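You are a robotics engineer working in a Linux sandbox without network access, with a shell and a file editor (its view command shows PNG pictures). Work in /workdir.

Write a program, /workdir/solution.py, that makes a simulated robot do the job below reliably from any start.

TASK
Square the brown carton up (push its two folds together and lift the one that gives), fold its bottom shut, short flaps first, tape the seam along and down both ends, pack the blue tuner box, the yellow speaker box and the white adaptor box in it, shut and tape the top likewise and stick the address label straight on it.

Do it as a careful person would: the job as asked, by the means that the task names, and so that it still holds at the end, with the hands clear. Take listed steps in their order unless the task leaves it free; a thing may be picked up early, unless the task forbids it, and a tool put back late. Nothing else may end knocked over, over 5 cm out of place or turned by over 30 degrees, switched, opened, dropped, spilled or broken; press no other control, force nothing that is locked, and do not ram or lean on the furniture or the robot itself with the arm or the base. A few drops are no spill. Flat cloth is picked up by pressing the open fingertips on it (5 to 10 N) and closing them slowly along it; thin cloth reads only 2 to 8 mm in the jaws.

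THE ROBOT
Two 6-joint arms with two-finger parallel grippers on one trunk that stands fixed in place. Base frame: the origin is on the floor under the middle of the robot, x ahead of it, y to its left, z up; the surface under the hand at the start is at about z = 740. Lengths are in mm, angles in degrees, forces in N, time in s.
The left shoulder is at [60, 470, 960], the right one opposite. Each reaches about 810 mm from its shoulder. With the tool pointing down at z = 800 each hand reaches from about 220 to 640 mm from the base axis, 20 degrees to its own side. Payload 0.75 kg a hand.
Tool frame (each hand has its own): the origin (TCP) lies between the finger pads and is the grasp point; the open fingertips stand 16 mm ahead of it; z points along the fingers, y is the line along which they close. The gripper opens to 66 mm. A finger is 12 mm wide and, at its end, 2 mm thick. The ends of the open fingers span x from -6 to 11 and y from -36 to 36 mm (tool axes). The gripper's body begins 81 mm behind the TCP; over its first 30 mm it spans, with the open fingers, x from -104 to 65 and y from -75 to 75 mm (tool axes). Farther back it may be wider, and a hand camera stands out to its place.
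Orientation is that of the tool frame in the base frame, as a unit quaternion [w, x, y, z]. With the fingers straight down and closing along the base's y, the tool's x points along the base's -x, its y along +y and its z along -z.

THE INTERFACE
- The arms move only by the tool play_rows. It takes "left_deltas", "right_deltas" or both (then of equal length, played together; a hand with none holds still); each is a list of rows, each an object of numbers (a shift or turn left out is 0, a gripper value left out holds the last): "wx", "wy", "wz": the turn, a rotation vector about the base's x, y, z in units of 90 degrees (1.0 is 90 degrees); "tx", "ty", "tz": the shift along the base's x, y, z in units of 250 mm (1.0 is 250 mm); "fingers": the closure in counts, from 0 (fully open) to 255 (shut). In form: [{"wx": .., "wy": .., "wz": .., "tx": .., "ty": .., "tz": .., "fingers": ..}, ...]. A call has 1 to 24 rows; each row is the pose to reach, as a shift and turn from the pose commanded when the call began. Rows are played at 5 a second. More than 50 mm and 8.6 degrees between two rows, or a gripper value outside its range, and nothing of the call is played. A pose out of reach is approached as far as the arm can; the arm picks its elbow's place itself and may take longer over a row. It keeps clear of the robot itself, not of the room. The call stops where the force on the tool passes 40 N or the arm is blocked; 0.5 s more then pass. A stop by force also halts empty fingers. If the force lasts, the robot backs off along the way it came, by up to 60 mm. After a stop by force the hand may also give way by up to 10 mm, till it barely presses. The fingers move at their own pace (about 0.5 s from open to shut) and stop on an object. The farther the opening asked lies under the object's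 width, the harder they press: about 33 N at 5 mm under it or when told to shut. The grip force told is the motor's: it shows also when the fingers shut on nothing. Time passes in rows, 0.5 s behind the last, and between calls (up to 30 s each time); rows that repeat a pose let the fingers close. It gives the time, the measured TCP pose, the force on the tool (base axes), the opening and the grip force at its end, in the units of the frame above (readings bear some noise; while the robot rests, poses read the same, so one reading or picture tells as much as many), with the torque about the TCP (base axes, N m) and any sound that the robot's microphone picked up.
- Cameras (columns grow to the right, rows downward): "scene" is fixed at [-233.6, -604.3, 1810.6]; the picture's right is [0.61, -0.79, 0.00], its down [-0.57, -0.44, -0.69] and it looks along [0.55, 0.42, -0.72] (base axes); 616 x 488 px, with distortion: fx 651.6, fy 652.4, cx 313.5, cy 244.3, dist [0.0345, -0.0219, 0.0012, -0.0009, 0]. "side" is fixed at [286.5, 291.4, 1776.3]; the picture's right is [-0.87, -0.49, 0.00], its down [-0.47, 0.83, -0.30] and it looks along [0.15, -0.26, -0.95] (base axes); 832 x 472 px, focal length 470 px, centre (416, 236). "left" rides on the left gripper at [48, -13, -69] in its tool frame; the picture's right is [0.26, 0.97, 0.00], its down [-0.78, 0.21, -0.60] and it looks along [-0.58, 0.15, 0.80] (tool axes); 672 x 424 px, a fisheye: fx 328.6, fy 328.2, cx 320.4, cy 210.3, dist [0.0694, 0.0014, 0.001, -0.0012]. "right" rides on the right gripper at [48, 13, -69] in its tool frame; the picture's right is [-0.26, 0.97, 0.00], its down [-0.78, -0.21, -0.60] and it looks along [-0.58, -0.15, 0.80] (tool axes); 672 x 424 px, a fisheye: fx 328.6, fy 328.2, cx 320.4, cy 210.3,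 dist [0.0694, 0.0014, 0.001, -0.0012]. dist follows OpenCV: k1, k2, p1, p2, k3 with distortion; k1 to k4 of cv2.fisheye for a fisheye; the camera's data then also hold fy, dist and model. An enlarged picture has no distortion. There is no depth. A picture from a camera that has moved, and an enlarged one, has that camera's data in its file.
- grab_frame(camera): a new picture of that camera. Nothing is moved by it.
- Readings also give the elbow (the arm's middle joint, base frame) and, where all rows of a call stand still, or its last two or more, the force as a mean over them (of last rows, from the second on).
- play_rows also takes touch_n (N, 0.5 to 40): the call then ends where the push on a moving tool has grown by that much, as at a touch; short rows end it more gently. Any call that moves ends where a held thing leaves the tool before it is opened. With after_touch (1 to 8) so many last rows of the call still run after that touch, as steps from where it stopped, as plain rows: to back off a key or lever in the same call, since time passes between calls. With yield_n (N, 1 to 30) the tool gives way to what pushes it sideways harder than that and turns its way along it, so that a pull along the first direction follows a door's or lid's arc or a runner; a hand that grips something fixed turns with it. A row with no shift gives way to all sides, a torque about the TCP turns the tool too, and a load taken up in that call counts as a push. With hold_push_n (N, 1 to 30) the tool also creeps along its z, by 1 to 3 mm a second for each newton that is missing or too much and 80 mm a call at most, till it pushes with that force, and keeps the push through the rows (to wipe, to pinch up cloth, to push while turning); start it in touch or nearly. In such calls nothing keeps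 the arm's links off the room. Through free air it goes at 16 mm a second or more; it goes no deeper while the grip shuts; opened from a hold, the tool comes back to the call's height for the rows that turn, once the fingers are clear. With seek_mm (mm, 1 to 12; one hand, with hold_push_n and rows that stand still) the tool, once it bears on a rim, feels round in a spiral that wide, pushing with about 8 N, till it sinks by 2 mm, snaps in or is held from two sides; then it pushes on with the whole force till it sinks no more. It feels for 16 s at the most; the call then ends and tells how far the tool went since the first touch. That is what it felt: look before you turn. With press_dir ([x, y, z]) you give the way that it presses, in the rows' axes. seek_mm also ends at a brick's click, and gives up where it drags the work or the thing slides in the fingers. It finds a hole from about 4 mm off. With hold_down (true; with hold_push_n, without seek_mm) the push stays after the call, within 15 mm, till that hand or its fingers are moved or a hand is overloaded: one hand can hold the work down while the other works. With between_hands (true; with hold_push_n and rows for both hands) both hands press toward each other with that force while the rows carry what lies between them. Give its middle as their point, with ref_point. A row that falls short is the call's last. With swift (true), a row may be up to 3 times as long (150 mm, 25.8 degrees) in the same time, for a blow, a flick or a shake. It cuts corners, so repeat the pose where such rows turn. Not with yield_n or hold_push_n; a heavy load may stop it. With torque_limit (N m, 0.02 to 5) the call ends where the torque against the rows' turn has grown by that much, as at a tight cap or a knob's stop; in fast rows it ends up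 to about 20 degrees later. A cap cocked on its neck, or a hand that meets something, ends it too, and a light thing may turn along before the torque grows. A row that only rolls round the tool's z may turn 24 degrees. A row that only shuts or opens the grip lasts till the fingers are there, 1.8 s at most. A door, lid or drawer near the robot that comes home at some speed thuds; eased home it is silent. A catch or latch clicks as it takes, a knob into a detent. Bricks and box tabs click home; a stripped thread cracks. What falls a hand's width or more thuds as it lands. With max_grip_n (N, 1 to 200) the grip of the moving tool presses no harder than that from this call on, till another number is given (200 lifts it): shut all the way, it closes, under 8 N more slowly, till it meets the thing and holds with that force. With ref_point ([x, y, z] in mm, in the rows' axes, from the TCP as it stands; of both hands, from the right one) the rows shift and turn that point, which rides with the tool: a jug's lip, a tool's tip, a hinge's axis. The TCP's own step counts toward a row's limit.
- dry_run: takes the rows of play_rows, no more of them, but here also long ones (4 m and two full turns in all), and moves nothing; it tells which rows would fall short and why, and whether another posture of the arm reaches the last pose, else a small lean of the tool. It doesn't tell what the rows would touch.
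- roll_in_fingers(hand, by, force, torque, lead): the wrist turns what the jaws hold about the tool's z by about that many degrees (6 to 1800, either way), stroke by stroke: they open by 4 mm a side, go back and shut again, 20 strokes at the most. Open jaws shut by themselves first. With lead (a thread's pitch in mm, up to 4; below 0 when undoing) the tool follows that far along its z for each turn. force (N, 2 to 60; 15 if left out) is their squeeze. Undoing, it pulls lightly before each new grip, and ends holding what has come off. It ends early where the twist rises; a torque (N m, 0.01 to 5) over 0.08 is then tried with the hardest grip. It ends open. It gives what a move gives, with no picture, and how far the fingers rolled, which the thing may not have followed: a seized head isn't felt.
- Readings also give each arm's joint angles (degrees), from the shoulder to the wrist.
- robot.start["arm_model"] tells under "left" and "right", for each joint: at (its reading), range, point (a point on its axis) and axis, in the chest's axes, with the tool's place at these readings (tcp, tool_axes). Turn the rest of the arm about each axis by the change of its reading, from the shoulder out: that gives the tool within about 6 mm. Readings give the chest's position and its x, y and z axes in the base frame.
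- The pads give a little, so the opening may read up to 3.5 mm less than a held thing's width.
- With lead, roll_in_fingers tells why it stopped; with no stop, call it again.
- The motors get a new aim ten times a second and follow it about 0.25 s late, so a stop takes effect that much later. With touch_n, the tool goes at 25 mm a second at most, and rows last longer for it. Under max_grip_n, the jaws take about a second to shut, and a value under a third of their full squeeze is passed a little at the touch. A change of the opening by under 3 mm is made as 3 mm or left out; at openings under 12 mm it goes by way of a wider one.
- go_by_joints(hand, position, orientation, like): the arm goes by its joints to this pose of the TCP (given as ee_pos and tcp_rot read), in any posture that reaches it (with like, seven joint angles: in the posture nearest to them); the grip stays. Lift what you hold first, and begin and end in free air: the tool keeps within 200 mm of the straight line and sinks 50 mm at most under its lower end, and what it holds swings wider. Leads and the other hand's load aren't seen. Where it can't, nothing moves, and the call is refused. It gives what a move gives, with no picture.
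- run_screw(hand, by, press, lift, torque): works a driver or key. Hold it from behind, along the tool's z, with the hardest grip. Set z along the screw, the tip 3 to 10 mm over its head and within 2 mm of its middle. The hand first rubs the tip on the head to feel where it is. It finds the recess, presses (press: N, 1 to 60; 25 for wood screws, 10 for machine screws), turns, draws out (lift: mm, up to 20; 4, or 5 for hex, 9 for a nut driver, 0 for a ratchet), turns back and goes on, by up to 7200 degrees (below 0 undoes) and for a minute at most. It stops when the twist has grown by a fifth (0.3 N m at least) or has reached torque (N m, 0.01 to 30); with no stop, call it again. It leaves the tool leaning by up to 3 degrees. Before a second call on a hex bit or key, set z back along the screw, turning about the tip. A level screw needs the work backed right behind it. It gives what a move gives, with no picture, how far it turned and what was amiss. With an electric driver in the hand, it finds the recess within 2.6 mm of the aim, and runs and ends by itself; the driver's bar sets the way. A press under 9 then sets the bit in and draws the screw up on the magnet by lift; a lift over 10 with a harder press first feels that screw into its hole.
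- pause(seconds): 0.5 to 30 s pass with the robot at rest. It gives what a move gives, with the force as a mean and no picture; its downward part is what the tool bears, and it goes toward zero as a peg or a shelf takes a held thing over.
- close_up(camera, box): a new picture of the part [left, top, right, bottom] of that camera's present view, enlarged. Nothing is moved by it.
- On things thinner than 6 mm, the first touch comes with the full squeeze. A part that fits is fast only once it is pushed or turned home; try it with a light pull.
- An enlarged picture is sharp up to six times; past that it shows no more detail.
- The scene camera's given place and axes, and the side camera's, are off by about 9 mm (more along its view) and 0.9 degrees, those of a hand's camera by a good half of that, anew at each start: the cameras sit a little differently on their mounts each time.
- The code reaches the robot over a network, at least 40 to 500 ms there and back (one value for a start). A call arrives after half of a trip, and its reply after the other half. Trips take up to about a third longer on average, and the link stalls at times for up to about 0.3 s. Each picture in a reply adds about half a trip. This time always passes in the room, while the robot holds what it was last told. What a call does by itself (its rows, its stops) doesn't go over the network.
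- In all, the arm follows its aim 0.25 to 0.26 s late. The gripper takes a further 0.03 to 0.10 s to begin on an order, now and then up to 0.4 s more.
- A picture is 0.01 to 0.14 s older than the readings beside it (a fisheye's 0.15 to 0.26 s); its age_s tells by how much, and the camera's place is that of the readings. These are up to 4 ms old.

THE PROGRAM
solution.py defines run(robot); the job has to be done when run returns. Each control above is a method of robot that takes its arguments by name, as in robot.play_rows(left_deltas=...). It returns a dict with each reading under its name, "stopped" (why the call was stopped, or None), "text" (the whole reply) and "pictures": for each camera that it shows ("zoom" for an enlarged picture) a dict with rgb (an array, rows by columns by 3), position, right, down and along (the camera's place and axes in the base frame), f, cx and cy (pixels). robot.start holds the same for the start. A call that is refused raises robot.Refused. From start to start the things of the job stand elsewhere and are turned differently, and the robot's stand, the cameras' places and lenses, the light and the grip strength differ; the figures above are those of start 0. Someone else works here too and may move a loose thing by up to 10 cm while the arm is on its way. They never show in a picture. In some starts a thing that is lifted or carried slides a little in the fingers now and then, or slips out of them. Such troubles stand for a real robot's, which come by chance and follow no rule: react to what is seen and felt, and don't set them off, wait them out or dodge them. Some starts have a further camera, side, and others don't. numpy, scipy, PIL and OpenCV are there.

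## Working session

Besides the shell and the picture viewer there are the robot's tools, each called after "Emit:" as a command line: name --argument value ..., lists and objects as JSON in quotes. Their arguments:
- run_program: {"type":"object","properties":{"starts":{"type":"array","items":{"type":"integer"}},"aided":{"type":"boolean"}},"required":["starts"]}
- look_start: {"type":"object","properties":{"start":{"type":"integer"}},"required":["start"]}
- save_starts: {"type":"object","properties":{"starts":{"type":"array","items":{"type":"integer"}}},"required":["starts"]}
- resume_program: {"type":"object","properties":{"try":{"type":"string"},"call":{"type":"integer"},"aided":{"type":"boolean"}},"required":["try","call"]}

Start 0 reads:
time: 0.0
left_ee_pos: [371.2, 193.3, 1017.1]
left_tcp_rot: [-0.005, -0.001, 1.0, 0.005]
left_force: [0.4, 0.3, -0.4]
left_ft_torque: [0.0, 0.0, -0.02]
left_finger_gap: 66.1
left_grip_force: 0.1
left_joint angles: [41.7, 12.0, 0.0, 82.7, 0.0, 86.2, 41.7]
left_elbow: [150.0, 390.1, 1241.0]
right_ee_pos: [342.6, -89.7, 1040.8]
right_tcp_rot: [-0.004, -0.002, 1.0, -0.004]
right_force: [-0.1, 0.3, 0.2]
right_ft_torque: [0.07, 0.01, -0.02]
right_finger_gap: 66.1
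right_grip_force: 0.0
right_joint angles: [53.3, 24.3, 0.0, 59.7, 0.1, 96.7, 53.1]
right_elbow: [166.0, -327.1, 1209.0]
chest position: [0.0, 0.1, 960.2]
chest axes: [[1.0, 0.0004, 0.0], [-0.0004, 1.0, 0.0], [0.0, 0.0, 1.0]]
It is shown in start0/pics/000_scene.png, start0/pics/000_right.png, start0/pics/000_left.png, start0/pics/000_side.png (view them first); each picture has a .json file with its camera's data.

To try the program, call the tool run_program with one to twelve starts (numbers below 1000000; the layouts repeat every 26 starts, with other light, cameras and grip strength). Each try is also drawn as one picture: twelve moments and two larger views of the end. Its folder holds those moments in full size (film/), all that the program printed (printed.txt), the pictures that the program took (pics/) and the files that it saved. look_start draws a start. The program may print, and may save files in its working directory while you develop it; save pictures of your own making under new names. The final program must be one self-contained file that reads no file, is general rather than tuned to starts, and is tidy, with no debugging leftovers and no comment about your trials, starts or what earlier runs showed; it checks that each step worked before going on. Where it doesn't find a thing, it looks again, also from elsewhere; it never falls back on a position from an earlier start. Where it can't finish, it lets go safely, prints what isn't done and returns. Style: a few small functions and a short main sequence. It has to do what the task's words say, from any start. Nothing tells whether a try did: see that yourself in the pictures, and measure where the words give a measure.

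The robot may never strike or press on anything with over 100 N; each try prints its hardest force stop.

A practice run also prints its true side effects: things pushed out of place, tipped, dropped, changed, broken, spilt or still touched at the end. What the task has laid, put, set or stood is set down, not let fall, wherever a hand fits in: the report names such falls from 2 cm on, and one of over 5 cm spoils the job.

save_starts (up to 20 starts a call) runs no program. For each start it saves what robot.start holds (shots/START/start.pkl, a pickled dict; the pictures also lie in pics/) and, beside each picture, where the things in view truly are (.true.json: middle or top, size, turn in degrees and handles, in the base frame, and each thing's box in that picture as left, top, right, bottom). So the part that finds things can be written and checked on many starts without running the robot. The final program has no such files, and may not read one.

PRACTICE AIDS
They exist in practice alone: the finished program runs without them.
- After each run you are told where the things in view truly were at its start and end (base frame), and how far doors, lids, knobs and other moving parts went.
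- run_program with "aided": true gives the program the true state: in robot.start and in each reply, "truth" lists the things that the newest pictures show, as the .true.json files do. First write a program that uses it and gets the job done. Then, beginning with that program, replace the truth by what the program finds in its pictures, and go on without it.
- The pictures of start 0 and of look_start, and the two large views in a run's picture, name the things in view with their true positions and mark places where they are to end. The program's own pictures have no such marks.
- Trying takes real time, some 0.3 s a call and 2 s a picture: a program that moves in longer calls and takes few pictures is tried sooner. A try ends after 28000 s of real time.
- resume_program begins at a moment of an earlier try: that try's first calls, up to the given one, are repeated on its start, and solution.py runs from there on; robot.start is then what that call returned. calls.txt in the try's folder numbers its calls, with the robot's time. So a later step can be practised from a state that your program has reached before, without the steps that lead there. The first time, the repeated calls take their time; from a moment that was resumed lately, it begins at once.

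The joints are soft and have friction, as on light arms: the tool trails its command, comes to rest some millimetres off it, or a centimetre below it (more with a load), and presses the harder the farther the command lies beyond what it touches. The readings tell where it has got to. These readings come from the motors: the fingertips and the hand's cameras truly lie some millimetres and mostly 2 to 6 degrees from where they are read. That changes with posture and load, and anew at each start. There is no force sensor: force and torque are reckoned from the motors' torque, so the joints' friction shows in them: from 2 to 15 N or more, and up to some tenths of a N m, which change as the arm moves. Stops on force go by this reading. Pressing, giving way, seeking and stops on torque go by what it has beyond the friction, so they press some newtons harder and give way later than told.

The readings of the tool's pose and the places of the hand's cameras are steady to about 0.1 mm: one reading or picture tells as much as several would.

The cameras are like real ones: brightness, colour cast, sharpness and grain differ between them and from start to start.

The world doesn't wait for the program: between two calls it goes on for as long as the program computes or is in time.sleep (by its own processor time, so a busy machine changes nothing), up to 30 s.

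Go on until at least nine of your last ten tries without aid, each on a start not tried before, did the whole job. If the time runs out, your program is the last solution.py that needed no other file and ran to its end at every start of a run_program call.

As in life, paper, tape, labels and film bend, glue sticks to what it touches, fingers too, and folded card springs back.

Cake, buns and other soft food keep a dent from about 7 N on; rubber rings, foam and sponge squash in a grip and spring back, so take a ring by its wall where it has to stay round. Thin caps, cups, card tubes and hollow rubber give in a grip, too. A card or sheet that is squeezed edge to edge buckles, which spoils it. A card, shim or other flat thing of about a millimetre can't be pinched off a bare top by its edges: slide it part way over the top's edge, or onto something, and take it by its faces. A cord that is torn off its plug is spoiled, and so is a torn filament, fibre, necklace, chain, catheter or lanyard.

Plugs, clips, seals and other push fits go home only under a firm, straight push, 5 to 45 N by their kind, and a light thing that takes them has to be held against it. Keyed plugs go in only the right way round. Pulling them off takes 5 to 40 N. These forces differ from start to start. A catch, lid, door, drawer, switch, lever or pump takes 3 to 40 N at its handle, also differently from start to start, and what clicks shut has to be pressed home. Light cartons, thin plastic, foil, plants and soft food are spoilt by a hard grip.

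```bash
cd /workdir; ls -laR . | head -60; for f in start0/pics/*.json; do echo $f; cat $f; echo; done; nproc; free -g; python3 --version
```

```text
.:
total 16
drwxr-xr-x  4 agent agent 4096 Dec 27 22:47 .
drwxr-xr-x 22 root  root  4096 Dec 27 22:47 ..
drwxr-xr-x  2 agent agent 4096 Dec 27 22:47 pics
drwxr-xr-x  3 agent agent 4096 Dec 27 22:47 start0

./pics:
total 8
drwxr-xr-x 2 agent agent 4096 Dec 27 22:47 .
drwxr-xr-x 4 agent agent 4096 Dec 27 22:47 ..

./start0:
total 12
drwxr-xr-x 3 agent agent 4096 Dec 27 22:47 .
drwxr-xr-x 4 agent agent 4096 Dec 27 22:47 ..
drwxr-xr-x 2 agent agent 4096 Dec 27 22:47 pics

./start0/pics:
total 1756
drwxr-xr-x 2 agent agent   4096 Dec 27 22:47 .
drwxr-xr-x 3 agent agent   4096 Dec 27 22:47 ..
-rw-r--r-- 1 agent agent    271 Jan  1  1970 000_left.json
-rw-r--r-- 1 agent agent 350686 Jan  1  1970 000_left.png
-rw-r--r-- 1 agent agent    273 Jan  1  1970 000_right.json
-rw-r--r-- 1 agent agent 433010 Jan  1  1970 000_right.png
-rw-r--r-- 1 agent agent    275 Jan  1  1970 000_scene.json
-rw-r--r-- 1 agent agent 439975 Jan  1  1970 000_scene.png
-rw-r--r-- 1 agent agent    197 Jan  1  1970 000_side.json
-rw-r--r-- 1 agent agent 542949 Jan  1  1970 000_side.png
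start0/pics/000_left.json
{"position": [322.7, 179.8, 1086.2], "right": [-0.2568, 0.9664, 0.0124], "down": [0.7813, 0.2001, 0.5912], "along": [0.5688, 0.1615, -0.8064], "f": 328.6, "cx": 320.4, "cy": 210.3, "fy": 328.2, "dist": [0.0694, 0.0014, 0.001, -0.0012], "model": "fisheye", "age_s": 0.218}
start0/pics/000_right.json
{"position": [295.2, -75.7, 1110.2], "right": [0.2522, 0.9676, -0.0097], "down": [0.7816, -0.1979, 0.5915], "along": [0.5705, -0.1567, -0.8062], "f": 328.6, "cx": 320.4, "cy": 210.3, "fy": 328.2, "dist": [0.0694, 0.0014, 0.001, -0.0012], "model": "fisheye", "age_s": 0.168}
start0/pics/000_scene.json
{"position": [-233.6, -604.3, 1810.6], "right": [0.6105, -0.792, 0.0], "down": [-0.5717, -0.4407, -0.692], "along": [0.5481, 0.4225, -0.7219], "f": 651.6, "cx": 313.5, "cy": 244.3, "fy": 652.4, "dist": [0.0345, -0.0219, 0.0012, -0.0009, 0], "model": "radial", "age_s": 0.117}
start0/pics/000_side.json
{"position": [286.5, 291.4, 1776.3], "right": [-0.8721, -0.4893, 0.0], "down": [-0.4671, 0.8326, -0.2976], "along": [0.1456, -0.2596, -0.9547], "f": 470.5, "cx": 416.0, "cy": 236.0, "age_s": 0.117}
2
               total        used        free      shared  buff/cache   available
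Mem:               3           0           3           0           0           3
Swap:              0           0           0
Python 3.13.15
```

View /workdir/start0/pics/000_scene.png

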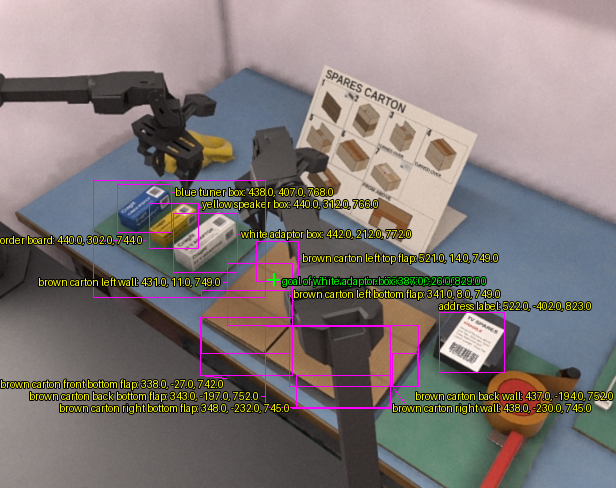

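View /workdir/start0/pics/000_side.png

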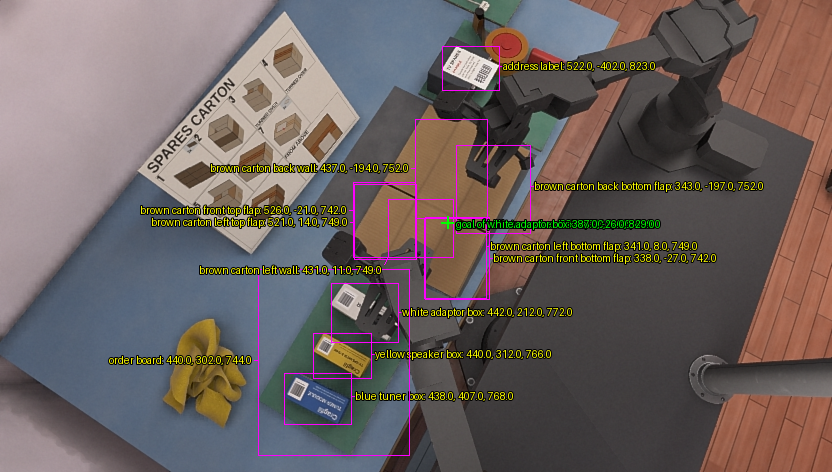

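View /workdir/start0/pics/000_left.png

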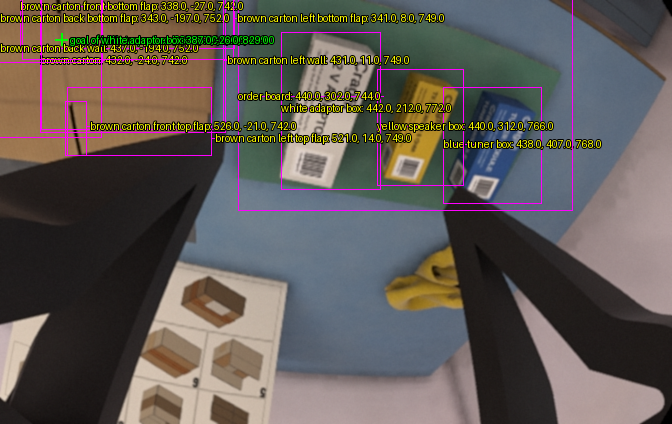

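View /workdir/start0/pics/000_right.png

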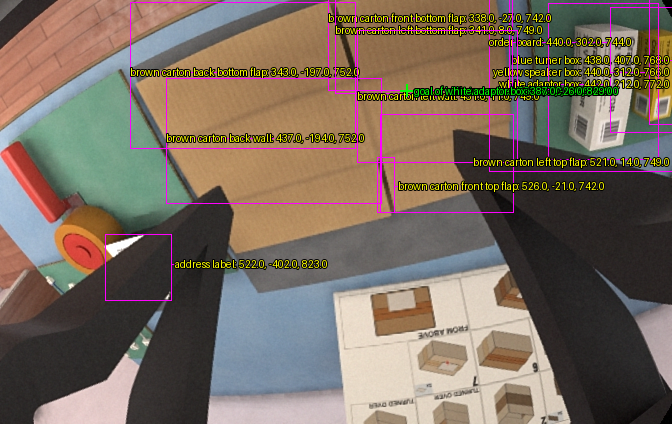

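Emit:
save_starts --starts '[0,1,2,3,4,5,6,7,8,9,10,11,12]'

```text
shots/0: start.pkl, pics/000_scene.true.json, pics/000_right.true.json, pics/000_left.true.json, pics/000_side.true.json
shots/1: start.pkl, pics/000_scene.true.json, pics/000_right.true.json, pics/000_left.true.json, pics/000_side.true.json
shots/2: start.pkl, pics/000_scene.true.json, pics/000_right.true.json, pics/000_left.true.json, pics/000_side.true.json
shots/3: start.pkl, pics/000_scene.true.json, pics/000_right.true.json, pics/000_left.true.json, pics/000_side.true.json
shots/4: start.pkl, pics/000_scene.true.json, pics/000_right.true.json, pics/000_left.true.json, pics/000_side.true.json
shots/5: start.pkl, pics/000_scene.true.json, pics/000_right.true.json, pics/000_left.true.json, pics/000_side.true.json
shots/6: start.pkl, pics/000_scene.true.json, pics/000_right.true.json, pics/000_left.true.json, pics/000_side.true.json
shots/7: start.pkl, pics/000_scene.true.json, pics/000_right.true.json, pics/000_left.true.json, pics/000_side.true.json
shots/8: start.pkl, pics/000_scene.true.json, pics/000_right.true.json, pics/000_left.true.json, pics/000_side.true.json
shots/9: start.pkl, pics/000_scene.true.json, pics/000_right.true.json, pics/000_left.true.json, pics/000_side.true.json
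shots/10: start.pkl, pics/000_scene.true.json, pics/000_right.true.json, pics/000_left.true.json, pics/000_side.true.json
shots/11: start.pkl, pics/000_scene.true.json, pics/000_right.true.json, pics/000_left.true.json, pics/000_side.true.json
shots/12: start.pkl, pics/000_scene.true.json, pics/000_right.true.json, pics/000_left.true.json, pics/000_side.true.json
```

```bash
cd /workdir; ls -R shots/0; cat shots/0/pics/000_scene.true.json; echo; python3 -c "
import pickle
d=pickle.load(open('shots/0/start.pkl','rb'))
for k,v in d.items():
    if k=='pictures':
        for c,p in v.items(): print(c,{a:(b.shape if hasattr(b,'shape') and b.size>20 else b) for a,b in p.items()})
    else: print(k,':',v)
"
```

```text
shots/0:
pics
start.pkl

shots/0/pics:
000_left.json
000_left.png
000_left.true.json
000_right.json
000_right.png
000_right.true.json
000_scene.json
000_scene.png
000_scene.true.json
000_side.json
000_side.png
000_side.true.json
{"time_s": 0.0, "things": [{"name": "brown carton", "centre": [432.0, -24.0, 742.0], "size": [240.0, 101.0, 4.0], "yaw": -88.0, "tilt": 0, "foot_top_z": [740.0, 744.0]}, {"name": "blue tuner box", "centre": [438.0, 407.0, 768.0], "size": [120.0, 50.0, 40.0], "yaw": 5.0, "tilt": 0, "foot_top_z": [748.0, 788.0], "box": [117, 184, 171, 232]}, {"name": "brown carton inside", "top": [387.0, -26.0, 829.0], "size": [228.0, 158.0], "yaw": -88.0}, {"name": "yellow speaker box", "centre": [440.0, 312.0, 766.0], "size": [110.0, 42.0, 36.0], "yaw": 1.0, "tilt": 0, "foot_top_z": [748.0, 784.0], "box": [149, 203, 198, 248]}, {"name": "white adaptor box", "centre": [442.0, 212.0, 772.0], "size": [140.0, 54.0, 48.0], "yaw": -2.0, "tilt": 0, "foot_top_z": [748.0, 796.0], "box": [173, 213, 237, 272]}, {"name": "address label", "centre": [522.0, -402.0,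 823.0], "size": [76.0, 114.0, 0.0], "yaw": -89.0, "tilt": 0, "foot_top_z": [822.0, 824.0], "box": [439, 312, 504, 372]}, {"name": "order board", "centre": [440.0, 302.0, 744.0], "size": [220.0, 340.0, 8.0], "yaw": 1.0, "tilt": 0, "foot_top_z": [740.0, 748.0], "box": [93, 180, 265, 297]}, {"name": "brown carton front bottom flap", "centre": [338.0, -27.0, 742.0], "handles": [[302.0, 10.0, 742.0]], "moves": "turns", "axis": [-0.03, 1.0, 0.0], "pivot": [381.0, -26.0, 742.0], "now": -0.0, "shut_open": [90.0, 0.0], "box": [200, 317, 292, 375]}, {"name": "brown carton back bottom flap", "centre": [343.0, -197.0, 752.0], "handles": [[310.0, -237.0, 751.0]], "moves": "turns", "axis": [0.03, -1.0, 0.0], "pivot": [387.0, -196.0, 752.0], "now": 0.1, "shut_open": [90.0, 0.0], "box": [265, 326, 390, 407]}, {"name": "brown carton left bottom flap", "centre": [341.0, 8.0, 749.0], "handles": [[307.0, -21.0, 749.0]], "moves": "turns", "axis": [0.03, -1.0, 0.03], "pivot": [384.0, 9.0, 749.0], "now": 0.1, "shut_open": [90.0, 0.0], "box": [201, 290, 289, 353]}, {"name": "brown carton back wall", "centre": [437.0, -194.0, 752.0], "moves": "turns", "axis": [-1.0, -0.03, 0.0], "pivot": [441.0, -314.0, 750.0], "now": 178.0, "shut_open": [90.0, 0.0], "box": [289, 325, 418, 386]}, {"name": "brown carton left wall", "centre": [431.0, 11.0, 749.0], "moves": "turns", "axis": [-1.0, -0.03, 0.0], "pivot": [433.0, -74.0, 750.0], "now": 2.0, "shut_open": [90.0, 0.0], "box": [227, 263, 292, 325]}, {"name": "brown carton right bottom flap", "centre": [348.0, -232.0, 745.0], "handles": [[313.0, -206.0, 744.0]], "moves": "turns", "axis": [-0.03, 1.0, -0.03], "pivot": [392.0, -231.0, 745.0], "now": -0.1, "shut_open": [90.0, 0.0], "box": [296, 375, 390, 408]}, {"name": "brown carton right wall", "centre": [438.0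, -230.0, 745.0], "moves": "turns", "axis": [-1.0, -0.03, 0.0], "pivot": [436.0, -144.0, 744.0], "now": 2.0, "shut_open": [90.0, 0.0], "box": [392, 353, 417, 386]}, {"name": "brown carton left top flap", "centre": [521.0, 14.0, 749.0], "handles": [[555.0, 15.0, 749.0]], "moves": "turns", "axis": [-0.03, 1.0, -0.03], "pivot": [477.0, 12.0, 749.0], "now": 0.1, "shut_open": [90.0, 0.0], "box": [256, 241, 298, 281]}, {"name": "brown carton front top flap", "centre": [526.0, -21.0, 742.0], "handles": [[560.0, -20.0, 742.0]], "moves": "turns", "axis": [0.03, -1.0, 0.0], "pivot": [482.0, -23.0, 742.0], "now": -0.0, "shut_open": [90.0, 0.0]}]}
stopped : None
text : time: 0.0
left_ee_pos: [371.2, 193.3, 1017.1]
left_tcp_rot: [-0.005, -0.001, 1.0, 0.005]
left_force: [0.4, 0.3, -0.4]
left_ft_torque: [0.0, 0.0, -0.02]
left_finger_gap: 66.1
left_grip_force: 0.1
left_joint angles: [41.7, 12.0, 0.0, 82.7, 0.0, 86.2, 41.7]
left_elbow: [150.0, 390.1, 1241.0]
right_ee_pos: [342.6, -89.7, 1040.8]
right_tcp_rot: [-0.004, -0.002, 1.0, -0.004]
right_force: [-0.1, 0.3, 0.2]
right_ft_torque: [0.07, 0.01, -0.02]
right_finger_gap: 66.1
right_grip_force: 0.0
right_joint angles: [53.3, 24.3, 0.0, 59.7, 0.1, 96.7, 53.1]
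right_elbow: [166.0, -327.1, 1209.0]
chest position: [0.0, 0.1, 960.2]
chest axes: [[1.0, 0.0004, 0.0], [-0.0004, 1.0, 0.0], [0.0, 0.0, 1.0]]
time : 0.0
left_ee_pos : [371.2, 193.3, 1017.1]
left_tcp_rot : [-0.005, -0.001, 1.0, 0.005]
left_force : [0.4, 0.3, -0.4]
left_ft_torque : [0.0, 0.0, -0.02]
left_finger_gap : 66.1
left_grip_force : 0.1
left_joint angles : [41.7, 12.0, 0.0, 82.7, 0.0, 86.2, 41.7]
left_elbow : [150.0, 390.1, 1241.0]
right_ee_pos : [342.6, -89.7, 1040.8]
right_tcp_rot : [-0.004, -0.002, 1.0, -0.004]
right_force : [-0.1, 0.3, 0.2]
right_ft_torque : [0.07, 0.01, -0.02]
right_finger_gap : 66.1
right_grip_force : 0.0
right_joint angles : [53.3, 24.3, 0.0, 59.7, 0.1, 96.7, 53.1]
right_elbow : [166.0, -327.1, 1209.0]
chest position : [0.0, 0.1, 960.2]
chest axes : [[1.0, 0.0004, 0.0], [-0.0004, 1.0, 0.0], [0.0, 0.0, 1.0]]
scene {'position': array([-233.6, -604.3, 1810.6]), 'right': array([ 0.6105, -0.792 ,  0.    ]), 'down': array([-0.5717, -0.4407, -0.692 ]), 'along': array([ 0.5481,  0.4225, -0.7219]), 'f': 651.6, 'cx': 313.5, 'cy': 244.3, 'fy': 652.4, 'dist': array([ 0.0345, -0.0219,  0.0012, -0.0009,  0.    ]), 'model': 'radial', 'age_s': 0.117, 'rgb': (488, 616, 3)}
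right {'position': array([ 295.2,  -75.7, 1110.2]), 'right': array([ 0.2522,  0.9676, -0.0097]), 'down': array([ 0.7816, -0.1979,  0.5915]), 'along': array([ 0.5705, -0.1567, -0.8062]), 'f': 328.6, 'cx': 320.4, 'cy': 210.3, 'fy': 328.2, 'dist': array([ 0.0694,  0.0014,  0.001 , -0.0012]), 'model': 'fisheye', 'age_s': 0.168, 'rgb': (424, 672, 3)}
left {'position': array([ 322.7,  179.8, 1086.2]), 'right': array([-0.2568,  0.9664,  0.0124]), 'down': array([0.7813, 0.2001, 0.5912]), 'along': array([ 0.5688,  0.1615, -0.8064]), 'f': 328.6, 'cx': 320.4, 'cy': 210.3, 'fy': 328.2, 'dist': array([ 0.0694,  0.0014,  0.001 , -0.0012]), 'model': 'fisheye', 'age_s': 0.218, 'rgb': (424, 672, 3)}
side {'position': array([ 286.5,  291.4, 1776.3]), 'right': array([-0.8721, -0.4893,  0.    ]), 'down': array([-0.4671,  0.8326, -0.2976]), 'along': array([ 0.1456, -0.2596, -0.9547]), 'f': 470.5, 'cx': 416.0, 'cy': 236.0, 'age_s': 0.117, 'rgb': (472, 832, 3)}
arm_model : {'left': {'at': [41.67, 11.96, 0.0, 82.7, -0.02, 86.17, 41.67], 'range': [[-175.0, 175.0], [-104.0, 70.0], [0.0, 0.0], [2.0, 178.0], [-175.0, 175.0], [-105.0, 126.0], [-175.0, 175.0]], 'point': [[60.0, 470.0, -48.0], [60.0, 470.0, 0.0], [60.0, 470.0, 0.0], [150.0, 389.9, 281.1], [298.9, 257.4, 264.9], [373.3, 191.1, 256.8], [372.2, 192.2, 152.0]], 'axis': [[0.0, 0.0, -1.0], [0.6648, 0.747, 0.0], [0.0, 0.0, 0.0], [0.6648, 0.747, 0.0], [-0.7445, 0.6626, 0.0813], [0.6649, 0.747, 0.0003], [0.0106, -0.0099, 0.9999]], 'slides': [False, False, False, False, False, False, False], 'tcp': [371.3, 193.1, 57.0], 'tool_axes': [[-1.0, -0.0008, 0.0098], [-0.0007, 1.0, 0.0099], [-0.0098, 0.0099, -0.9999]]}, 'right': {'at': [53.32, 24.3, 0.0, 59.67, 0.14, 96.72, 53.09], 'range': [[-175.0, 175.0], [-104.0, 70.0], [0.0, 0.0], [2.0, 178.0], [-175.0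, 175.0], [-105.0, 126.0], [-175.0, 175.0]], 'point': [[60.0, -470.0, -48.1], [60.0, -470.0, 0.0], [60.0, -470.0, 0.0], [166.2, -327.4, 248.9], [285.0, -167.9, 269.9], [344.4, -88.2, 280.4], [343.4, -89.0, 175.7]], 'axis': [[0.0, 0.0, 1.0], [-0.802, 0.5973, 0.0], [0.0, 0.0, 0.0], [-0.802, 0.5973, 0.0], [0.594, 0.7976, 0.1051], [-0.8022, 0.5971, 0.0025], [-0.0091, -0.0081, -0.9999]], 'slides': [False, False, False, False, False, False, False], 'tcp': [342.6, -89.8, 80.7], 'tool_axes': [[-1.0, -0.0035, 0.0084], [-0.0036, 1.0, -0.0081], [-0.0083, -0.0081, -0.9999]]}}
```

```bash
cd /workdir; python3 -c "
import numpy, scipy, cv2, PIL; print(numpy.__version__, scipy.__version__, cv2.__version__, PIL.__version__)"; pip list 2>/dev/null
```

```text
2.3.5 1.16.1 4.12.0 12.3.0
```

```bash
cd /workdir; python3 -c "
import json,glob
for s in range(13):
    seen={}
    for f in sorted(glob.glob(f'shots/{s}/pics/*.true.json')):
        for t in json.load(open(f))['things']:
            t.pop('box',None)
            seen[t['name']]=t
    print('== start',s)
    for n,t in seen.items():
        if s<2 or 'flap' not in n and 'wall' not in n: print('  ',n,{k:v for k,v in t.items() if k!='name'})
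"
python3 - <<'E'
from PIL import Image
import glob
ims=[Image.open(f'/workdir/shots/{s}/pics/000_scene.png') for s in range(6)]
print([i.size for i in ims])
W=max(i.size[0] for i in ims);H=max(i.size[1] for i in ims)
o=Image.new('RGB',(W*3,H*2))
for k,i in enumerate(ims): o.paste(i,((k%3)*W,(k//3)*H))
o.save('/tmp/m.png')
E
```

```text
== start 0
   brown carton {'centre': [432.0, -24.0, 742.0], 'size': [240.0, 101.0, 4.0], 'yaw': -88.0, 'tilt': 0, 'foot_top_z': [740.0, 744.0]}
   blue tuner box {'centre': [438.0, 407.0, 768.0], 'size': [120.0, 50.0, 40.0], 'yaw': 5.0, 'tilt': 0, 'foot_top_z': [748.0, 788.0]}
   brown carton inside {'top': [387.0, -26.0, 829.0], 'size': [228.0, 158.0], 'yaw': -88.0}
   yellow speaker box {'centre': [440.0, 312.0, 766.0], 'size': [110.0, 42.0, 36.0], 'yaw': 1.0, 'tilt': 0, 'foot_top_z': [748.0, 784.0]}
   white adaptor box {'centre': [442.0, 212.0, 772.0], 'size': [140.0, 54.0, 48.0], 'yaw': -2.0, 'tilt': 0, 'foot_top_z': [748.0, 796.0]}
   address label {'centre': [522.0, -402.0, 823.0], 'size': [76.0, 114.0, 0.0], 'yaw': -89.0, 'tilt': 0, 'foot_top_z': [822.0, 824.0]}
   order board {'centre': [440.0, 302.0, 744.0], 'size': [220.0, 340.0, 8.0], 'yaw': 1.0, 'tilt': 0, 'foot_top_z': [740.0, 748.0]}
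   brown carton front bottom flap {'centre': [338.0, -27.0, 742.0], 'handles': [[302.0, 10.0, 742.0]], 'moves': 'turns', 'axis': [-0.03, 1.0, 0.0], 'pivot': [381.0, -26.0, 742.0], 'now': -0.0, 'shut_open': [90.0, 0.0]}
   brown carton back bottom flap {'centre': [343.0, -197.0, 752.0], 'handles': [[310.0, -237.0, 751.0]], 'moves': 'turns', 'axis': [0.03, -1.0, 0.0], 'pivot': [387.0, -196.0, 752.0], 'now': 0.1, 'shut_open': [90.0, 0.0]}
   brown carton left bottom flap {'centre': [341.0, 8.0, 749.0], 'handles': [[307.0, -21.0, 749.0]], 'moves': 'turns', 'axis': [0.03, -1.0, 0.03], 'pivot': [384.0, 9.0, 749.0], 'now': 0.1, 'shut_open': [90.0, 0.0]}
   brown carton back wall {'centre': [437.0, -194.0, 752.0], 'moves': 'turns', 'axis': [-1.0, -0.03, 0.0], 'pivot': [441.0, -314.0, 750.0], 'now': 178.0, 'shut_open': [90.0, 0.0]}
   brown carton left wall {'centre': [431.0, 11.0, 749.0], 'moves': 'turns', 'axis': [-1.0, -0.03, 0.0], 'pivot': [433.0, -74.0, 750.0], 'now': 2.0, 'shut_open': [90.0, 0.0]}
   brown carton right bottom flap {'centre': [348.0, -232.0, 745.0], 'handles': [[313.0, -206.0, 744.0]], 'moves': 'turns', 'axis': [-0.03, 1.0, -0.03], 'pivot': [392.0, -231.0, 745.0], 'now': -0.1, 'shut_open': [90.0, 0.0]}
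   brown carton right wall {'centre': [438.0, -230.0, 745.0], 'moves': 'turns', 'axis': [-1.0, -0.03, 0.0], 'pivot': [436.0, -144.0, 744.0], 'now': 2.0, 'shut_open': [90.0, 0.0]}
   brown carton left top flap {'centre': [521.0, 14.0, 749.0], 'handles': [[555.0, 15.0, 749.0]], 'moves': 'turns', 'axis': [-0.03, 1.0, -0.03], 'pivot': [477.0, 12.0, 749.0], 'now': 0.1, 'shut_open': [90.0, 0.0]}
   brown carton front top flap {'centre': [526.0, -21.0, 742.0], 'handles': [[560.0, -20.0, 742.0]], 'moves': 'turns', 'axis': [0.03, -1.0, 0.0], 'pivot': [482.0, -23.0, 742.0], 'now': -0.0, 'shut_open': [90.0, 0.0]}
== start 1
   brown carton {'centre': [467.0, 125.0, 742.0], 'size': [240.0, 101.0, 4.0], 'yaw': -90.0, 'tilt': 0, 'foot_top_z': [740.0, 744.0]}
   blue tuner box {'centre': [572.0, 380.0, 768.0], 'size': [120.0, 50.0, 40.0], 'yaw': -86.0, 'tilt': 0, 'foot_top_z': [748.0, 788.0]}
   brown carton inside {'top': [422.0, 125.0, 829.0], 'size': [228.0, 158.0], 'yaw': -90.0}
   yellow speaker box {'centre': [477.0, 380.0, 766.0], 'size': [110.0, 42.0, 36.0], 'yaw': -90.0, 'tilt': 0, 'foot_top_z': [748.0, 784.0]}
   white adaptor box {'centre': [377.0, 380.0, 772.0], 'size': [140.0, 54.0, 48.0], 'yaw': -93.0, 'tilt': 0, 'foot_top_z': [748.0, 796.0]}
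   address label {'centre': [537.0, -265.0, 823.0], 'size': [76.0, 114.0, 0.0], 'yaw': -90.0, 'tilt': 0, 'foot_top_z': [822.0, 824.0]}
   brown carton back bottom flap {'centre': [373.0, -45.0, 752.0], 'handles': [[338.0, -84.0, 751.0]], 'moves': 'turns', 'axis': [0.0, -1.0, 0.0], 'pivot': [416.0, -45.0, 752.0], 'now': 0.1, 'shut_open': [90.0, 0.0]}
   brown carton back wall {'centre': [467.0, -45.0, 752.0], 'moves': 'turns', 'axis': [-1.0, 0.0, 0.0], 'pivot': [467.0, -165.0, 750.0], 'now': 178.0, 'shut_open': [90.0, 0.0]}
   brown carton front bottom flap {'centre': [373.0, 125.0, 742.0], 'handles': [[338.0, 164.0, 742.0]], 'moves': 'turns', 'axis': [0.0, 1.0, 0.0], 'pivot': [416.0, 125.0, 742.0], 'now': -0.0, 'shut_open': [90.0, 0.0]}
   brown carton left bottom flap {'centre': [377.0, 160.0, 749.0], 'handles': [[342.0, 133.0, 749.0]], 'moves': 'turns', 'axis': [0.0, -1.0, 0.03], 'pivot': [420.0, 160.0, 749.0], 'now': 0.1, 'shut_open': [90.0, 0.0]}
   order board {'centre': [467.0, 380.0, 744.0], 'size': [220.0, 340.0, 8.0], 'yaw': -90.0, 'tilt': 0, 'foot_top_z': [740.0, 748.0]}
   brown carton left wall {'centre': [467.0, 160.0, 749.0], 'moves': 'turns', 'axis': [-1.0, 0.0, 0.0], 'pivot': [467.0, 75.0, 750.0], 'now': 2.0, 'shut_open': [90.0, 0.0]}
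   brown carton back top flap {'centre': [561.0, -45.0, 752.0], 'handles': [[596.0, -45.0, 751.0]], 'moves': 'turns', 'axis': [0.0, 1.0, 0.0], 'pivot': [518.0, -45.0, 752.0], 'now': 0.1, 'shut_open': [90.0, 0.0]}
   brown carton front top flap {'centre': [561.0, 125.0, 742.0], 'handles': [[596.0, 125.0, 742.0]], 'moves': 'turns', 'axis': [0.0, -1.0, 0.0], 'pivot': [518.0, 125.0, 742.0], 'now': -0.0, 'shut_open': [90.0, 0.0]}
   brown carton left top flap {'centre': [557.0, 160.0, 749.0], 'handles': [[592.0, 160.0, 749.0]], 'moves': 'turns', 'axis': [0.0, 1.0, -0.03], 'pivot': [514.0, 160.0, 749.0], 'now': 0.1, 'shut_open': [90.0, 0.0]}
   label feeder {'centre': [563.0, -265.0, 785.0], 'size': [120.0, 118.0, 75.0], 'yaw': -90.0, 'tilt': 0, 'foot_top_z': [748.0, 823.0]}
== start 2
   brown carton {'centre': [410.0, 59.0, 743.0], 'size': [240.0, 101.0, 4.0], 'yaw': -84.0, 'tilt': 1, 'foot_top_z': [740.0, 747.0]}
   blue tuner box {'centre': [584.0, 369.0, 768.0], 'size': [120.0, 50.0, 40.0], 'yaw': -91.0, 'tilt': 0, 'foot_top_z': [748.0, 788.0]}
   brown carton inside {'top': [366.0, 56.0, 830.0], 'size': [228.0, 158.0], 'yaw': -84.0}
   yellow speaker box {'centre': [490.0, 377.0, 766.0], 'size': [110.0, 42.0, 36.0], 'yaw': -94.0, 'tilt': 0, 'foot_top_z': [748.0, 784.0]}
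   white adaptor box {'centre': [390.0, 385.0, 772.0], 'size': [140.0, 54.0, 48.0], 'yaw': -98.0, 'tilt': 0, 'foot_top_z': [748.0, 796.0]}
   address label {'centre': [589.0, -297.0, 823.0], 'size': [76.0, 114.0, 0.0], 'yaw': -106.0, 'tilt': 0, 'foot_top_z': [822.0, 824.0]}
   order board {'centre': [480.0, 377.0, 744.0], 'size': [220.0, 340.0, 8.0], 'yaw': -95.0, 'tilt': 0, 'foot_top_z': [740.0, 748.0]}
   packing board {'centre': [507.0, -331.0, 744.0], 'size': [260.0, 340.0, 8.0], 'yaw': -106.0, 'tilt': 0, 'foot_top_z': [740.0, 748.0]}
== start 3
   brown carton {'centre': [452.0, 1.0, 743.0], 'size': [240.0, 101.0, 4.0], 'yaw': -78.0, 'tilt': 0, 'foot_top_z': [740.0, 745.0]}
   blue tuner box {'centre': [570.0, 303.0, 768.0], 'size': [120.0, 50.0, 40.0], 'yaw': -82.0, 'tilt': 0, 'foot_top_z': [748.0, 788.0]}
   brown carton inside {'top': [409.0, -7.0, 830.0], 'size': [228.0, 158.0], 'yaw': -78.0}
   yellow speaker box {'centre': [475.0, 296.0, 766.0], 'size': [110.0, 42.0, 36.0], 'yaw': -86.0, 'tilt': 0, 'foot_top_z': [748.0, 784.0]}
   white adaptor box {'centre': [376.0, 289.0, 772.0], 'size': [140.0, 54.0, 48.0], 'yaw': -89.0, 'tilt': 0, 'foot_top_z': [748.0, 796.0]}
   address label {'centre': [545.0, -349.0, 823.0], 'size': [76.0, 114.0, 0.0], 'yaw': -93.0, 'tilt': 0, 'foot_top_z': [822.0, 824.0]}
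   order board {'centre': [465.0, 296.0, 744.0], 'size': [220.0, 340.0, 8.0], 'yaw': -86.0, 'tilt': 0, 'foot_top_z': [740.0, 748.0]}
== start 4
   blue tuner box {'centre': [468.0, 311.0, 768.0], 'size': [120.0, 50.0, 40.0], 'yaw': 90.0, 'tilt': 0, 'foot_top_z': [748.0, 788.0]}
   brown carton inside {'top': [413.0, -7.0, 829.0], 'size': [228.0, 158.0], 'yaw': -92.0}
   yellow speaker box {'centre': [563.0, 305.0, 766.0], 'size': [110.0, 42.0, 36.0], 'yaw': 87.0, 'tilt': 0, 'foot_top_z': [748.0, 784.0]}
   white adaptor box {'centre': [663.0, 298.0, 772.0], 'size': [140.0, 54.0, 48.0], 'yaw': 83.0, 'tilt': 0, 'foot_top_z': [748.0, 796.0]}
   address label {'centre': [537.0, -365.0, 823.0], 'size': [76.0, 114.0, 0.0], 'yaw': -90.0, 'tilt': 0, 'foot_top_z': [822.0, 824.0]}
   label feeder {'centre': [563.0, -365.0, 785.0], 'size': [120.0, 118.0, 75.0], 'yaw': -90.0, 'tilt': 0, 'foot_top_z': [748.0, 823.0]}
== start 5
   blue tuner box {'centre': [480.0, 423.0, 768.0], 'size': [120.0, 50.0, 40.0], 'yaw': 4.0, 'tilt': 0, 'foot_top_z': [748.0, 788.0]}
   brown carton inside {'top': [428.0, -32.0, 829.0], 'size': [228.0, 158.0], 'yaw': -101.0}
   yellow speaker box {'centre': [482.0, 328.0, 766.0], 'size': [110.0, 42.0, 36.0], 'yaw': 1.0, 'tilt': 0, 'foot_top_z': [748.0, 784.0]}
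   white adaptor box {'centre': [483.0, 228.0, 772.0], 'size': [140.0, 54.0, 48.0], 'yaw': -2.0, 'tilt': 0, 'foot_top_z': [748.0, 796.0]}
   address label {'centre': [597.0, -410.0, 823.0], 'size': [76.0, 114.0, 0.0], 'yaw': -90.0, 'tilt': 0, 'foot_top_z': [822.0, 824.0]}
   order board {'centre': [482.0, 318.0, 744.0], 'size': [220.0, 340.0, 8.0], 'yaw': 1.0, 'tilt': 0, 'foot_top_z': [740.0, 748.0]}
== start 6
   brown carton {'centre': [454.0, 100.0, 743.0], 'size': [240.0, 101.0, 4.0], 'yaw': -85.0, 'tilt': 0, 'foot_top_z': [740.0, 745.0]}
   blue tuner box {'centre': [653.0, 377.0, 768.0], 'size': [120.0, 50.0, 40.0], 'yaw': -87.0, 'tilt': 0, 'foot_top_z': [748.0, 788.0]}
   brown carton inside {'top': [410.0, 97.0, 829.0], 'size': [228.0, 158.0], 'yaw': -85.0}
   yellow speaker box {'centre': [558.0, 377.0, 766.0], 'size': [110.0, 42.0, 36.0], 'yaw': -90.0, 'tilt': 0, 'foot_top_z': [748.0, 784.0]}
   white adaptor box {'centre': [458.0, 378.0, 772.0], 'size': [140.0, 54.0, 48.0], 'yaw': -93.0, 'tilt': 0, 'foot_top_z': [748.0, 796.0]}
   address label {'centre': [528.0, -251.0, 823.0], 'size': [76.0, 114.0, 0.0], 'yaw': -89.0, 'tilt': 0, 'foot_top_z': [822.0, 824.0]}
   order board {'centre': [548.0, 377.0, 744.0], 'size': [220.0, 340.0, 8.0], 'yaw': -90.0, 'tilt': 0, 'foot_top_z': [740.0, 748.0]}
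   label feeder {'centre': [554.0, -250.0, 785.0], 'size': [120.0, 118.0, 75.0], 'yaw': -89.0, 'tilt': 0, 'foot_top_z': [748.0, 823.0]}
== start 7
   brown carton {'centre': [391.0, 70.0, 742.0], 'size': [240.0, 101.0, 4.0], 'yaw': -90.0, 'tilt': 0, 'foot_top_z': [740.0, 744.0]}
   blue tuner box {'centre': [547.0, 318.0, 768.0], 'size': [120.0, 50.0, 40.0], 'yaw': -86.0, 'tilt': 0, 'foot_top_z': [748.0, 788.0]}
   brown carton inside {'top': [346.0, 70.0, 829.0], 'size': [228.0, 158.0], 'yaw': -90.0}
   yellow speaker box {'centre': [452.0, 317.0, 766.0], 'size': [110.0, 42.0, 36.0], 'yaw': -89.0, 'tilt': 0, 'foot_top_z': [748.0, 784.0]}
   white adaptor box {'centre': [352.0, 316.0, 772.0], 'size': [140.0, 54.0, 48.0], 'yaw': -92.0, 'tilt': 0, 'foot_top_z': [748.0, 796.0]}
   address label {'centre': [513.0, -354.0, 823.0], 'size': [76.0, 114.0, 0.0], 'yaw': -95.0, 'tilt': 0, 'foot_top_z': [822.0, 824.0]}
   order board {'centre': [442.0, 317.0, 744.0], 'size': [220.0, 340.0, 8.0], 'yaw': -89.0, 'tilt': 0, 'foot_top_z': [740.0, 748.0]}
== start 8
   brown carton {'centre': [419.0, 97.0, 743.0], 'size': [240.0, 101.0, 4.0], 'yaw': -96.0, 'tilt': 1, 'foot_top_z': [740.0, 746.0]}
   blue tuner box {'centre': [414.0, 551.0, 768.0], 'size': [120.0, 50.0, 40.0], 'yaw': 14.0, 'tilt': 0, 'foot_top_z': [748.0, 788.0]}
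   brown carton inside {'top': [375.0, 103.0, 830.0], 'size': [228.0, 158.0], 'yaw': -96.0}
   yellow speaker box {'centre': [431.0, 458.0, 766.0], 'size': [110.0, 42.0, 36.0], 'yaw': 11.0, 'tilt': 0, 'foot_top_z': [748.0, 784.0]}
   white adaptor box {'centre': [450.0, 359.0, 772.0], 'size': [140.0, 54.0, 48.0], 'yaw': 7.0, 'tilt': 0, 'foot_top_z': [748.0, 796.0]}
   address label {'centre': [558.0, -256.0, 823.0], 'size': [76.0, 114.0, 0.0], 'yaw': -98.0, 'tilt': 0, 'foot_top_z': [822.0, 824.0]}
== start 9
   blue tuner box {'centre': [646.0, 381.0, 768.0], 'size': [120.0, 50.0, 40.0], 'yaw': -87.0, 'tilt': 0, 'foot_top_z': [748.0, 788.0]}
   brown carton inside {'top': [444.0, 93.0, 830.0], 'size': [228.0, 158.0], 'yaw': -104.0}
   yellow speaker box {'centre': [551.0, 382.0, 766.0], 'size': [110.0, 42.0, 36.0], 'yaw': -90.0, 'tilt': 0, 'foot_top_z': [748.0, 784.0]}
   white adaptor box {'centre': [451.0, 383.0, 772.0], 'size': [140.0, 54.0, 48.0], 'yaw': -94.0, 'tilt': 0, 'foot_top_z': [748.0, 796.0]}
   address label {'centre': [597.0, -250.0, 823.0], 'size': [76.0, 114.0, 0.0], 'yaw': -97.0, 'tilt': 0, 'foot_top_z': [822.0, 824.0]}
   order board {'centre': [541.0, 382.0, 744.0], 'size': [220.0, 340.0, 8.0], 'yaw': -91.0, 'tilt': 0, 'foot_top_z': [740.0, 748.0]}
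== start 10
   brown carton {'centre': [480.0, 158.0, 743.0], 'size': [240.0, 101.0, 4.0], 'yaw': -90.0, 'tilt': 0, 'foot_top_z': [740.0, 745.0]}
   blue tuner box {'centre': [576.0, 454.0, 768.0], 'size': [120.0, 50.0, 40.0], 'yaw': -94.0, 'tilt': 0, 'foot_top_z': [748.0, 788.0]}
   brown carton inside {'top': [436.0, 159.0, 829.0], 'size': [228.0, 158.0], 'yaw': -90.0}
   yellow speaker box {'centre': [482.0, 466.0, 766.0], 'size': [110.0, 42.0, 36.0], 'yaw': -97.0, 'tilt': 0, 'foot_top_z': [748.0, 784.0]}
   white adaptor box {'centre': [383.0, 479.0, 772.0], 'size': [140.0, 54.0, 48.0], 'yaw': -100.0, 'tilt': 0, 'foot_top_z': [748.0, 796.0]}
   address label {'centre': [538.0, -205.0, 823.0], 'size': [76.0, 114.0, 0.0], 'yaw': -96.0, 'tilt': 0, 'foot_top_z': [822.0, 824.0]}
   label feeder {'centre': [564.0, -208.0, 785.0], 'size': [120.0, 118.0, 75.0], 'yaw': -96.0, 'tilt': 0, 'foot_top_z': [748.0, 823.0]}
   packing board {'centre': [463.0, -252.0, 744.0], 'size': [260.0, 340.0, 8.0], 'yaw': -96.0, 'tilt': 0, 'foot_top_z': [740.0, 748.0]}
   order board {'centre': [472.0, 467.0, 744.0], 'size': [220.0, 340.0, 8.0], 'yaw': -97.0, 'tilt': 0, 'foot_top_z': [740.0, 748.0]}
== start 11
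   brown carton {'centre': [468.0, 123.0, 742.0], 'size': [240.0, 101.0, 4.0], 'yaw': -86.0, 'tilt': 0, 'foot_top_z': [740.0, 744.0]}
   blue tuner box {'centre': [486.0, 403.0, 768.0], 'size': [120.0, 50.0, 40.0], 'yaw': 94.0, 'tilt': 0, 'foot_top_z': [748.0, 788.0]}
   brown carton inside {'top': [424.0, 120.0, 829.0], 'size': [228.0, 158.0], 'yaw': -86.0}
   yellow speaker box {'centre': [581.0, 404.0, 766.0], 'size': [110.0, 42.0, 36.0], 'yaw': 91.0, 'tilt': 0, 'foot_top_z': [748.0, 784.0]}
   white adaptor box {'centre': [681.0, 405.0, 772.0], 'size': [140.0, 54.0, 48.0], 'yaw': 88.0, 'tilt': 0, 'foot_top_z': [748.0, 796.0]}
   address label {'centre': [587.0, -265.0, 823.0], 'size': [76.0, 114.0, 0.0], 'yaw': -90.0, 'tilt': 0, 'foot_top_z': [822.0, 824.0]}
   order board {'centre': [591.0, 404.0, 744.0], 'size': [220.0, 340.0, 8.0], 'yaw': 91.0, 'tilt': 0, 'foot_top_z': [740.0, 748.0]}
== start 12
   brown carton {'centre': [427.0, 61.0, 742.0], 'size': [240.0, 101.0, 4.0], 'yaw': -91.0, 'tilt': 0, 'foot_top_z': [740.0, 745.0]}
   blue tuner box {'centre': [596.0, 368.0, 768.0], 'size': [120.0, 50.0, 40.0], 'yaw': -76.0, 'tilt': 0, 'foot_top_z': [748.0, 788.0]}
   brown carton inside {'top': [382.0, 62.0, 829.0], 'size': [228.0, 158.0], 'yaw': -91.0}
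   yellow speaker box {'centre': [503.0, 352.0, 766.0], 'size': [110.0, 42.0, 36.0], 'yaw': -79.0, 'tilt': 0, 'foot_top_z': [748.0, 784.0]}
   white adaptor box {'centre': [404.0, 334.0, 772.0], 'size': [140.0, 54.0, 48.0], 'yaw': -83.0, 'tilt': 0, 'foot_top_z': [748.0, 796.0]}
   address label {'centre': [555.0, -300.0, 823.0], 'size': [76.0, 114.0, 0.0], 'yaw': -89.0, 'tilt': 0, 'foot_top_z': [822.0, 824.0]}
   order board {'centre': [493.0, 350.0, 744.0], 'size': [220.0, 340.0, 8.0], 'yaw': -80.0, 'tilt': 0, 'foot_top_z': [740.0, 748.0]}
[(616, 488), (616, 488), (616, 488), (616, 488), (616, 488), (616, 488)]
```

View /tmp/m.png

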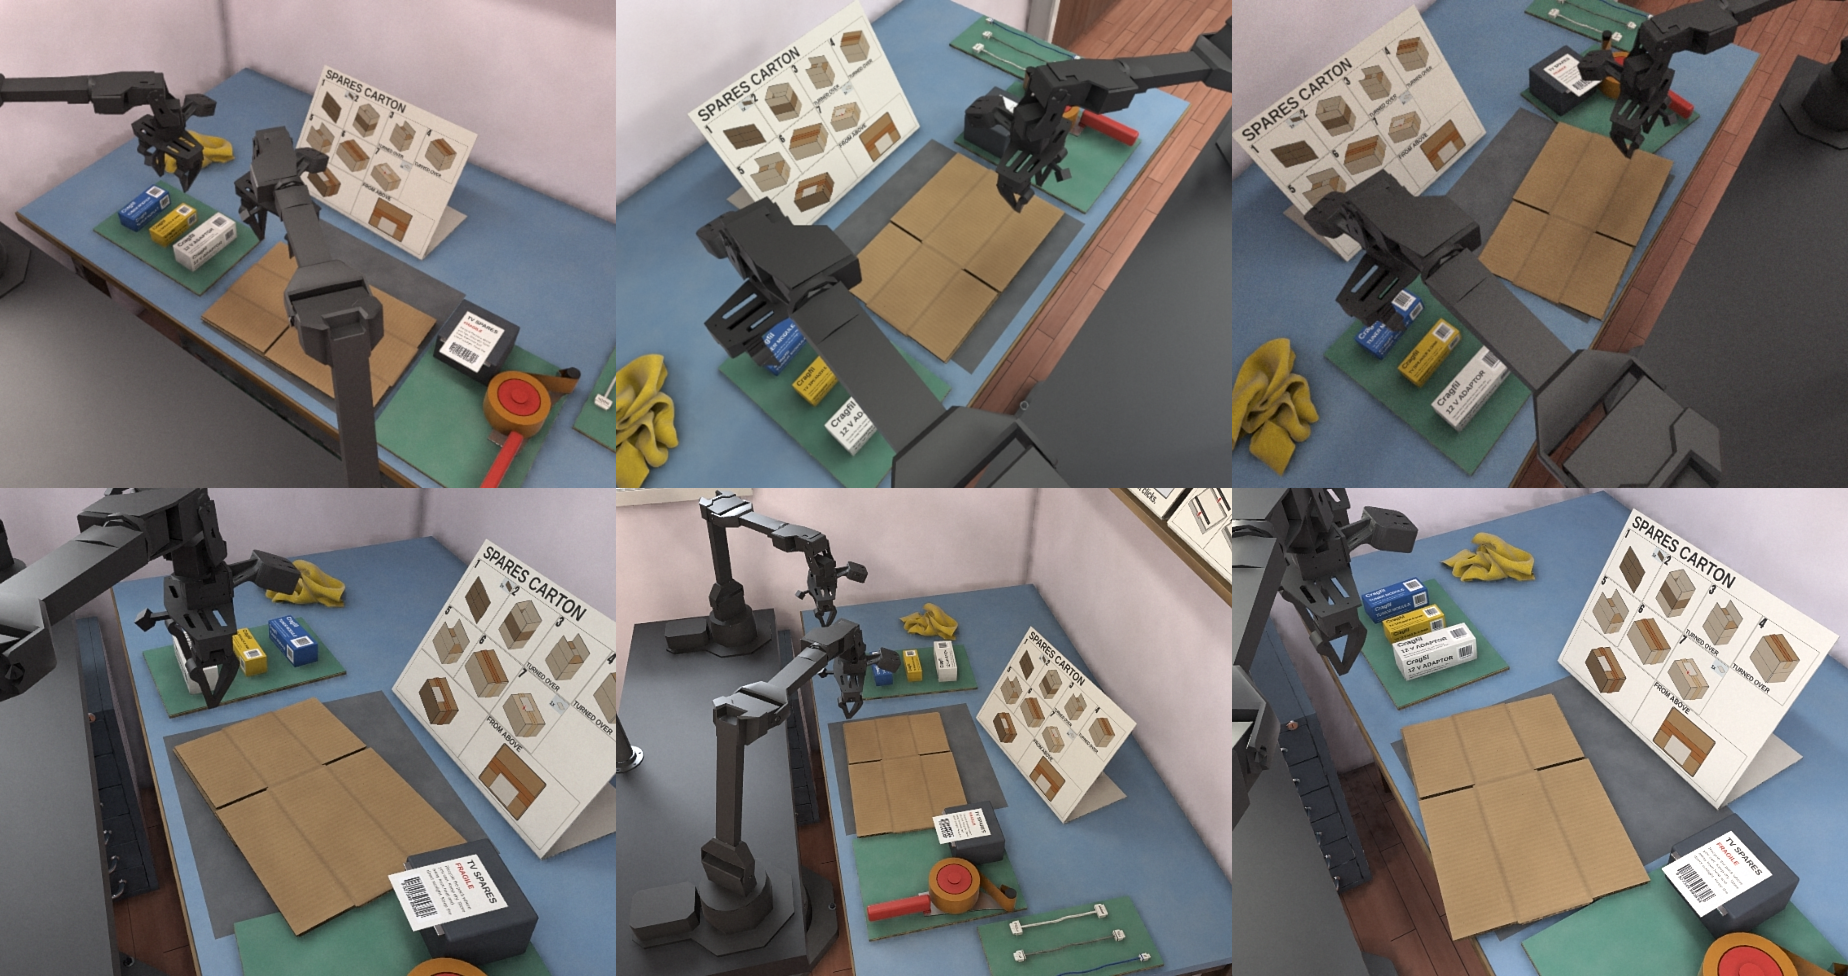

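```bash
cd /workdir; cat > solution.py <<'E'
import numpy as np
from PIL import Image
def run(robot):
    print([m for m in dir(robot) if not m.startswith('__')])
    print(robot.start.keys())
    for t in robot.start.get('truth',[]): print(t)
    r=robot.close_up(camera='scene',box=[290,55,490,265])
    print(r['text'])
    r=robot.close_up(camera='side',box=[130,5,370,260])
    r=robot.close_up(camera='scene',box=[420,290,616,488])
    r=robot.close_up(camera='side',box=[420,0,580,130])
    rows=[dict(tx=0.0,ty=-i*0.15,tz=0.0) for i in range(1,10)]
    r=robot.play_rows(right_deltas=rows)
    print(r['text']); print(r.keys()); print(r['pictures'].keys())
    r=robot.grab_frame(camera='right')
    print(r['text']); print(r.keys())
    for t in r.get('truth',[]): print(t)
E
```

```text
(no output)
```

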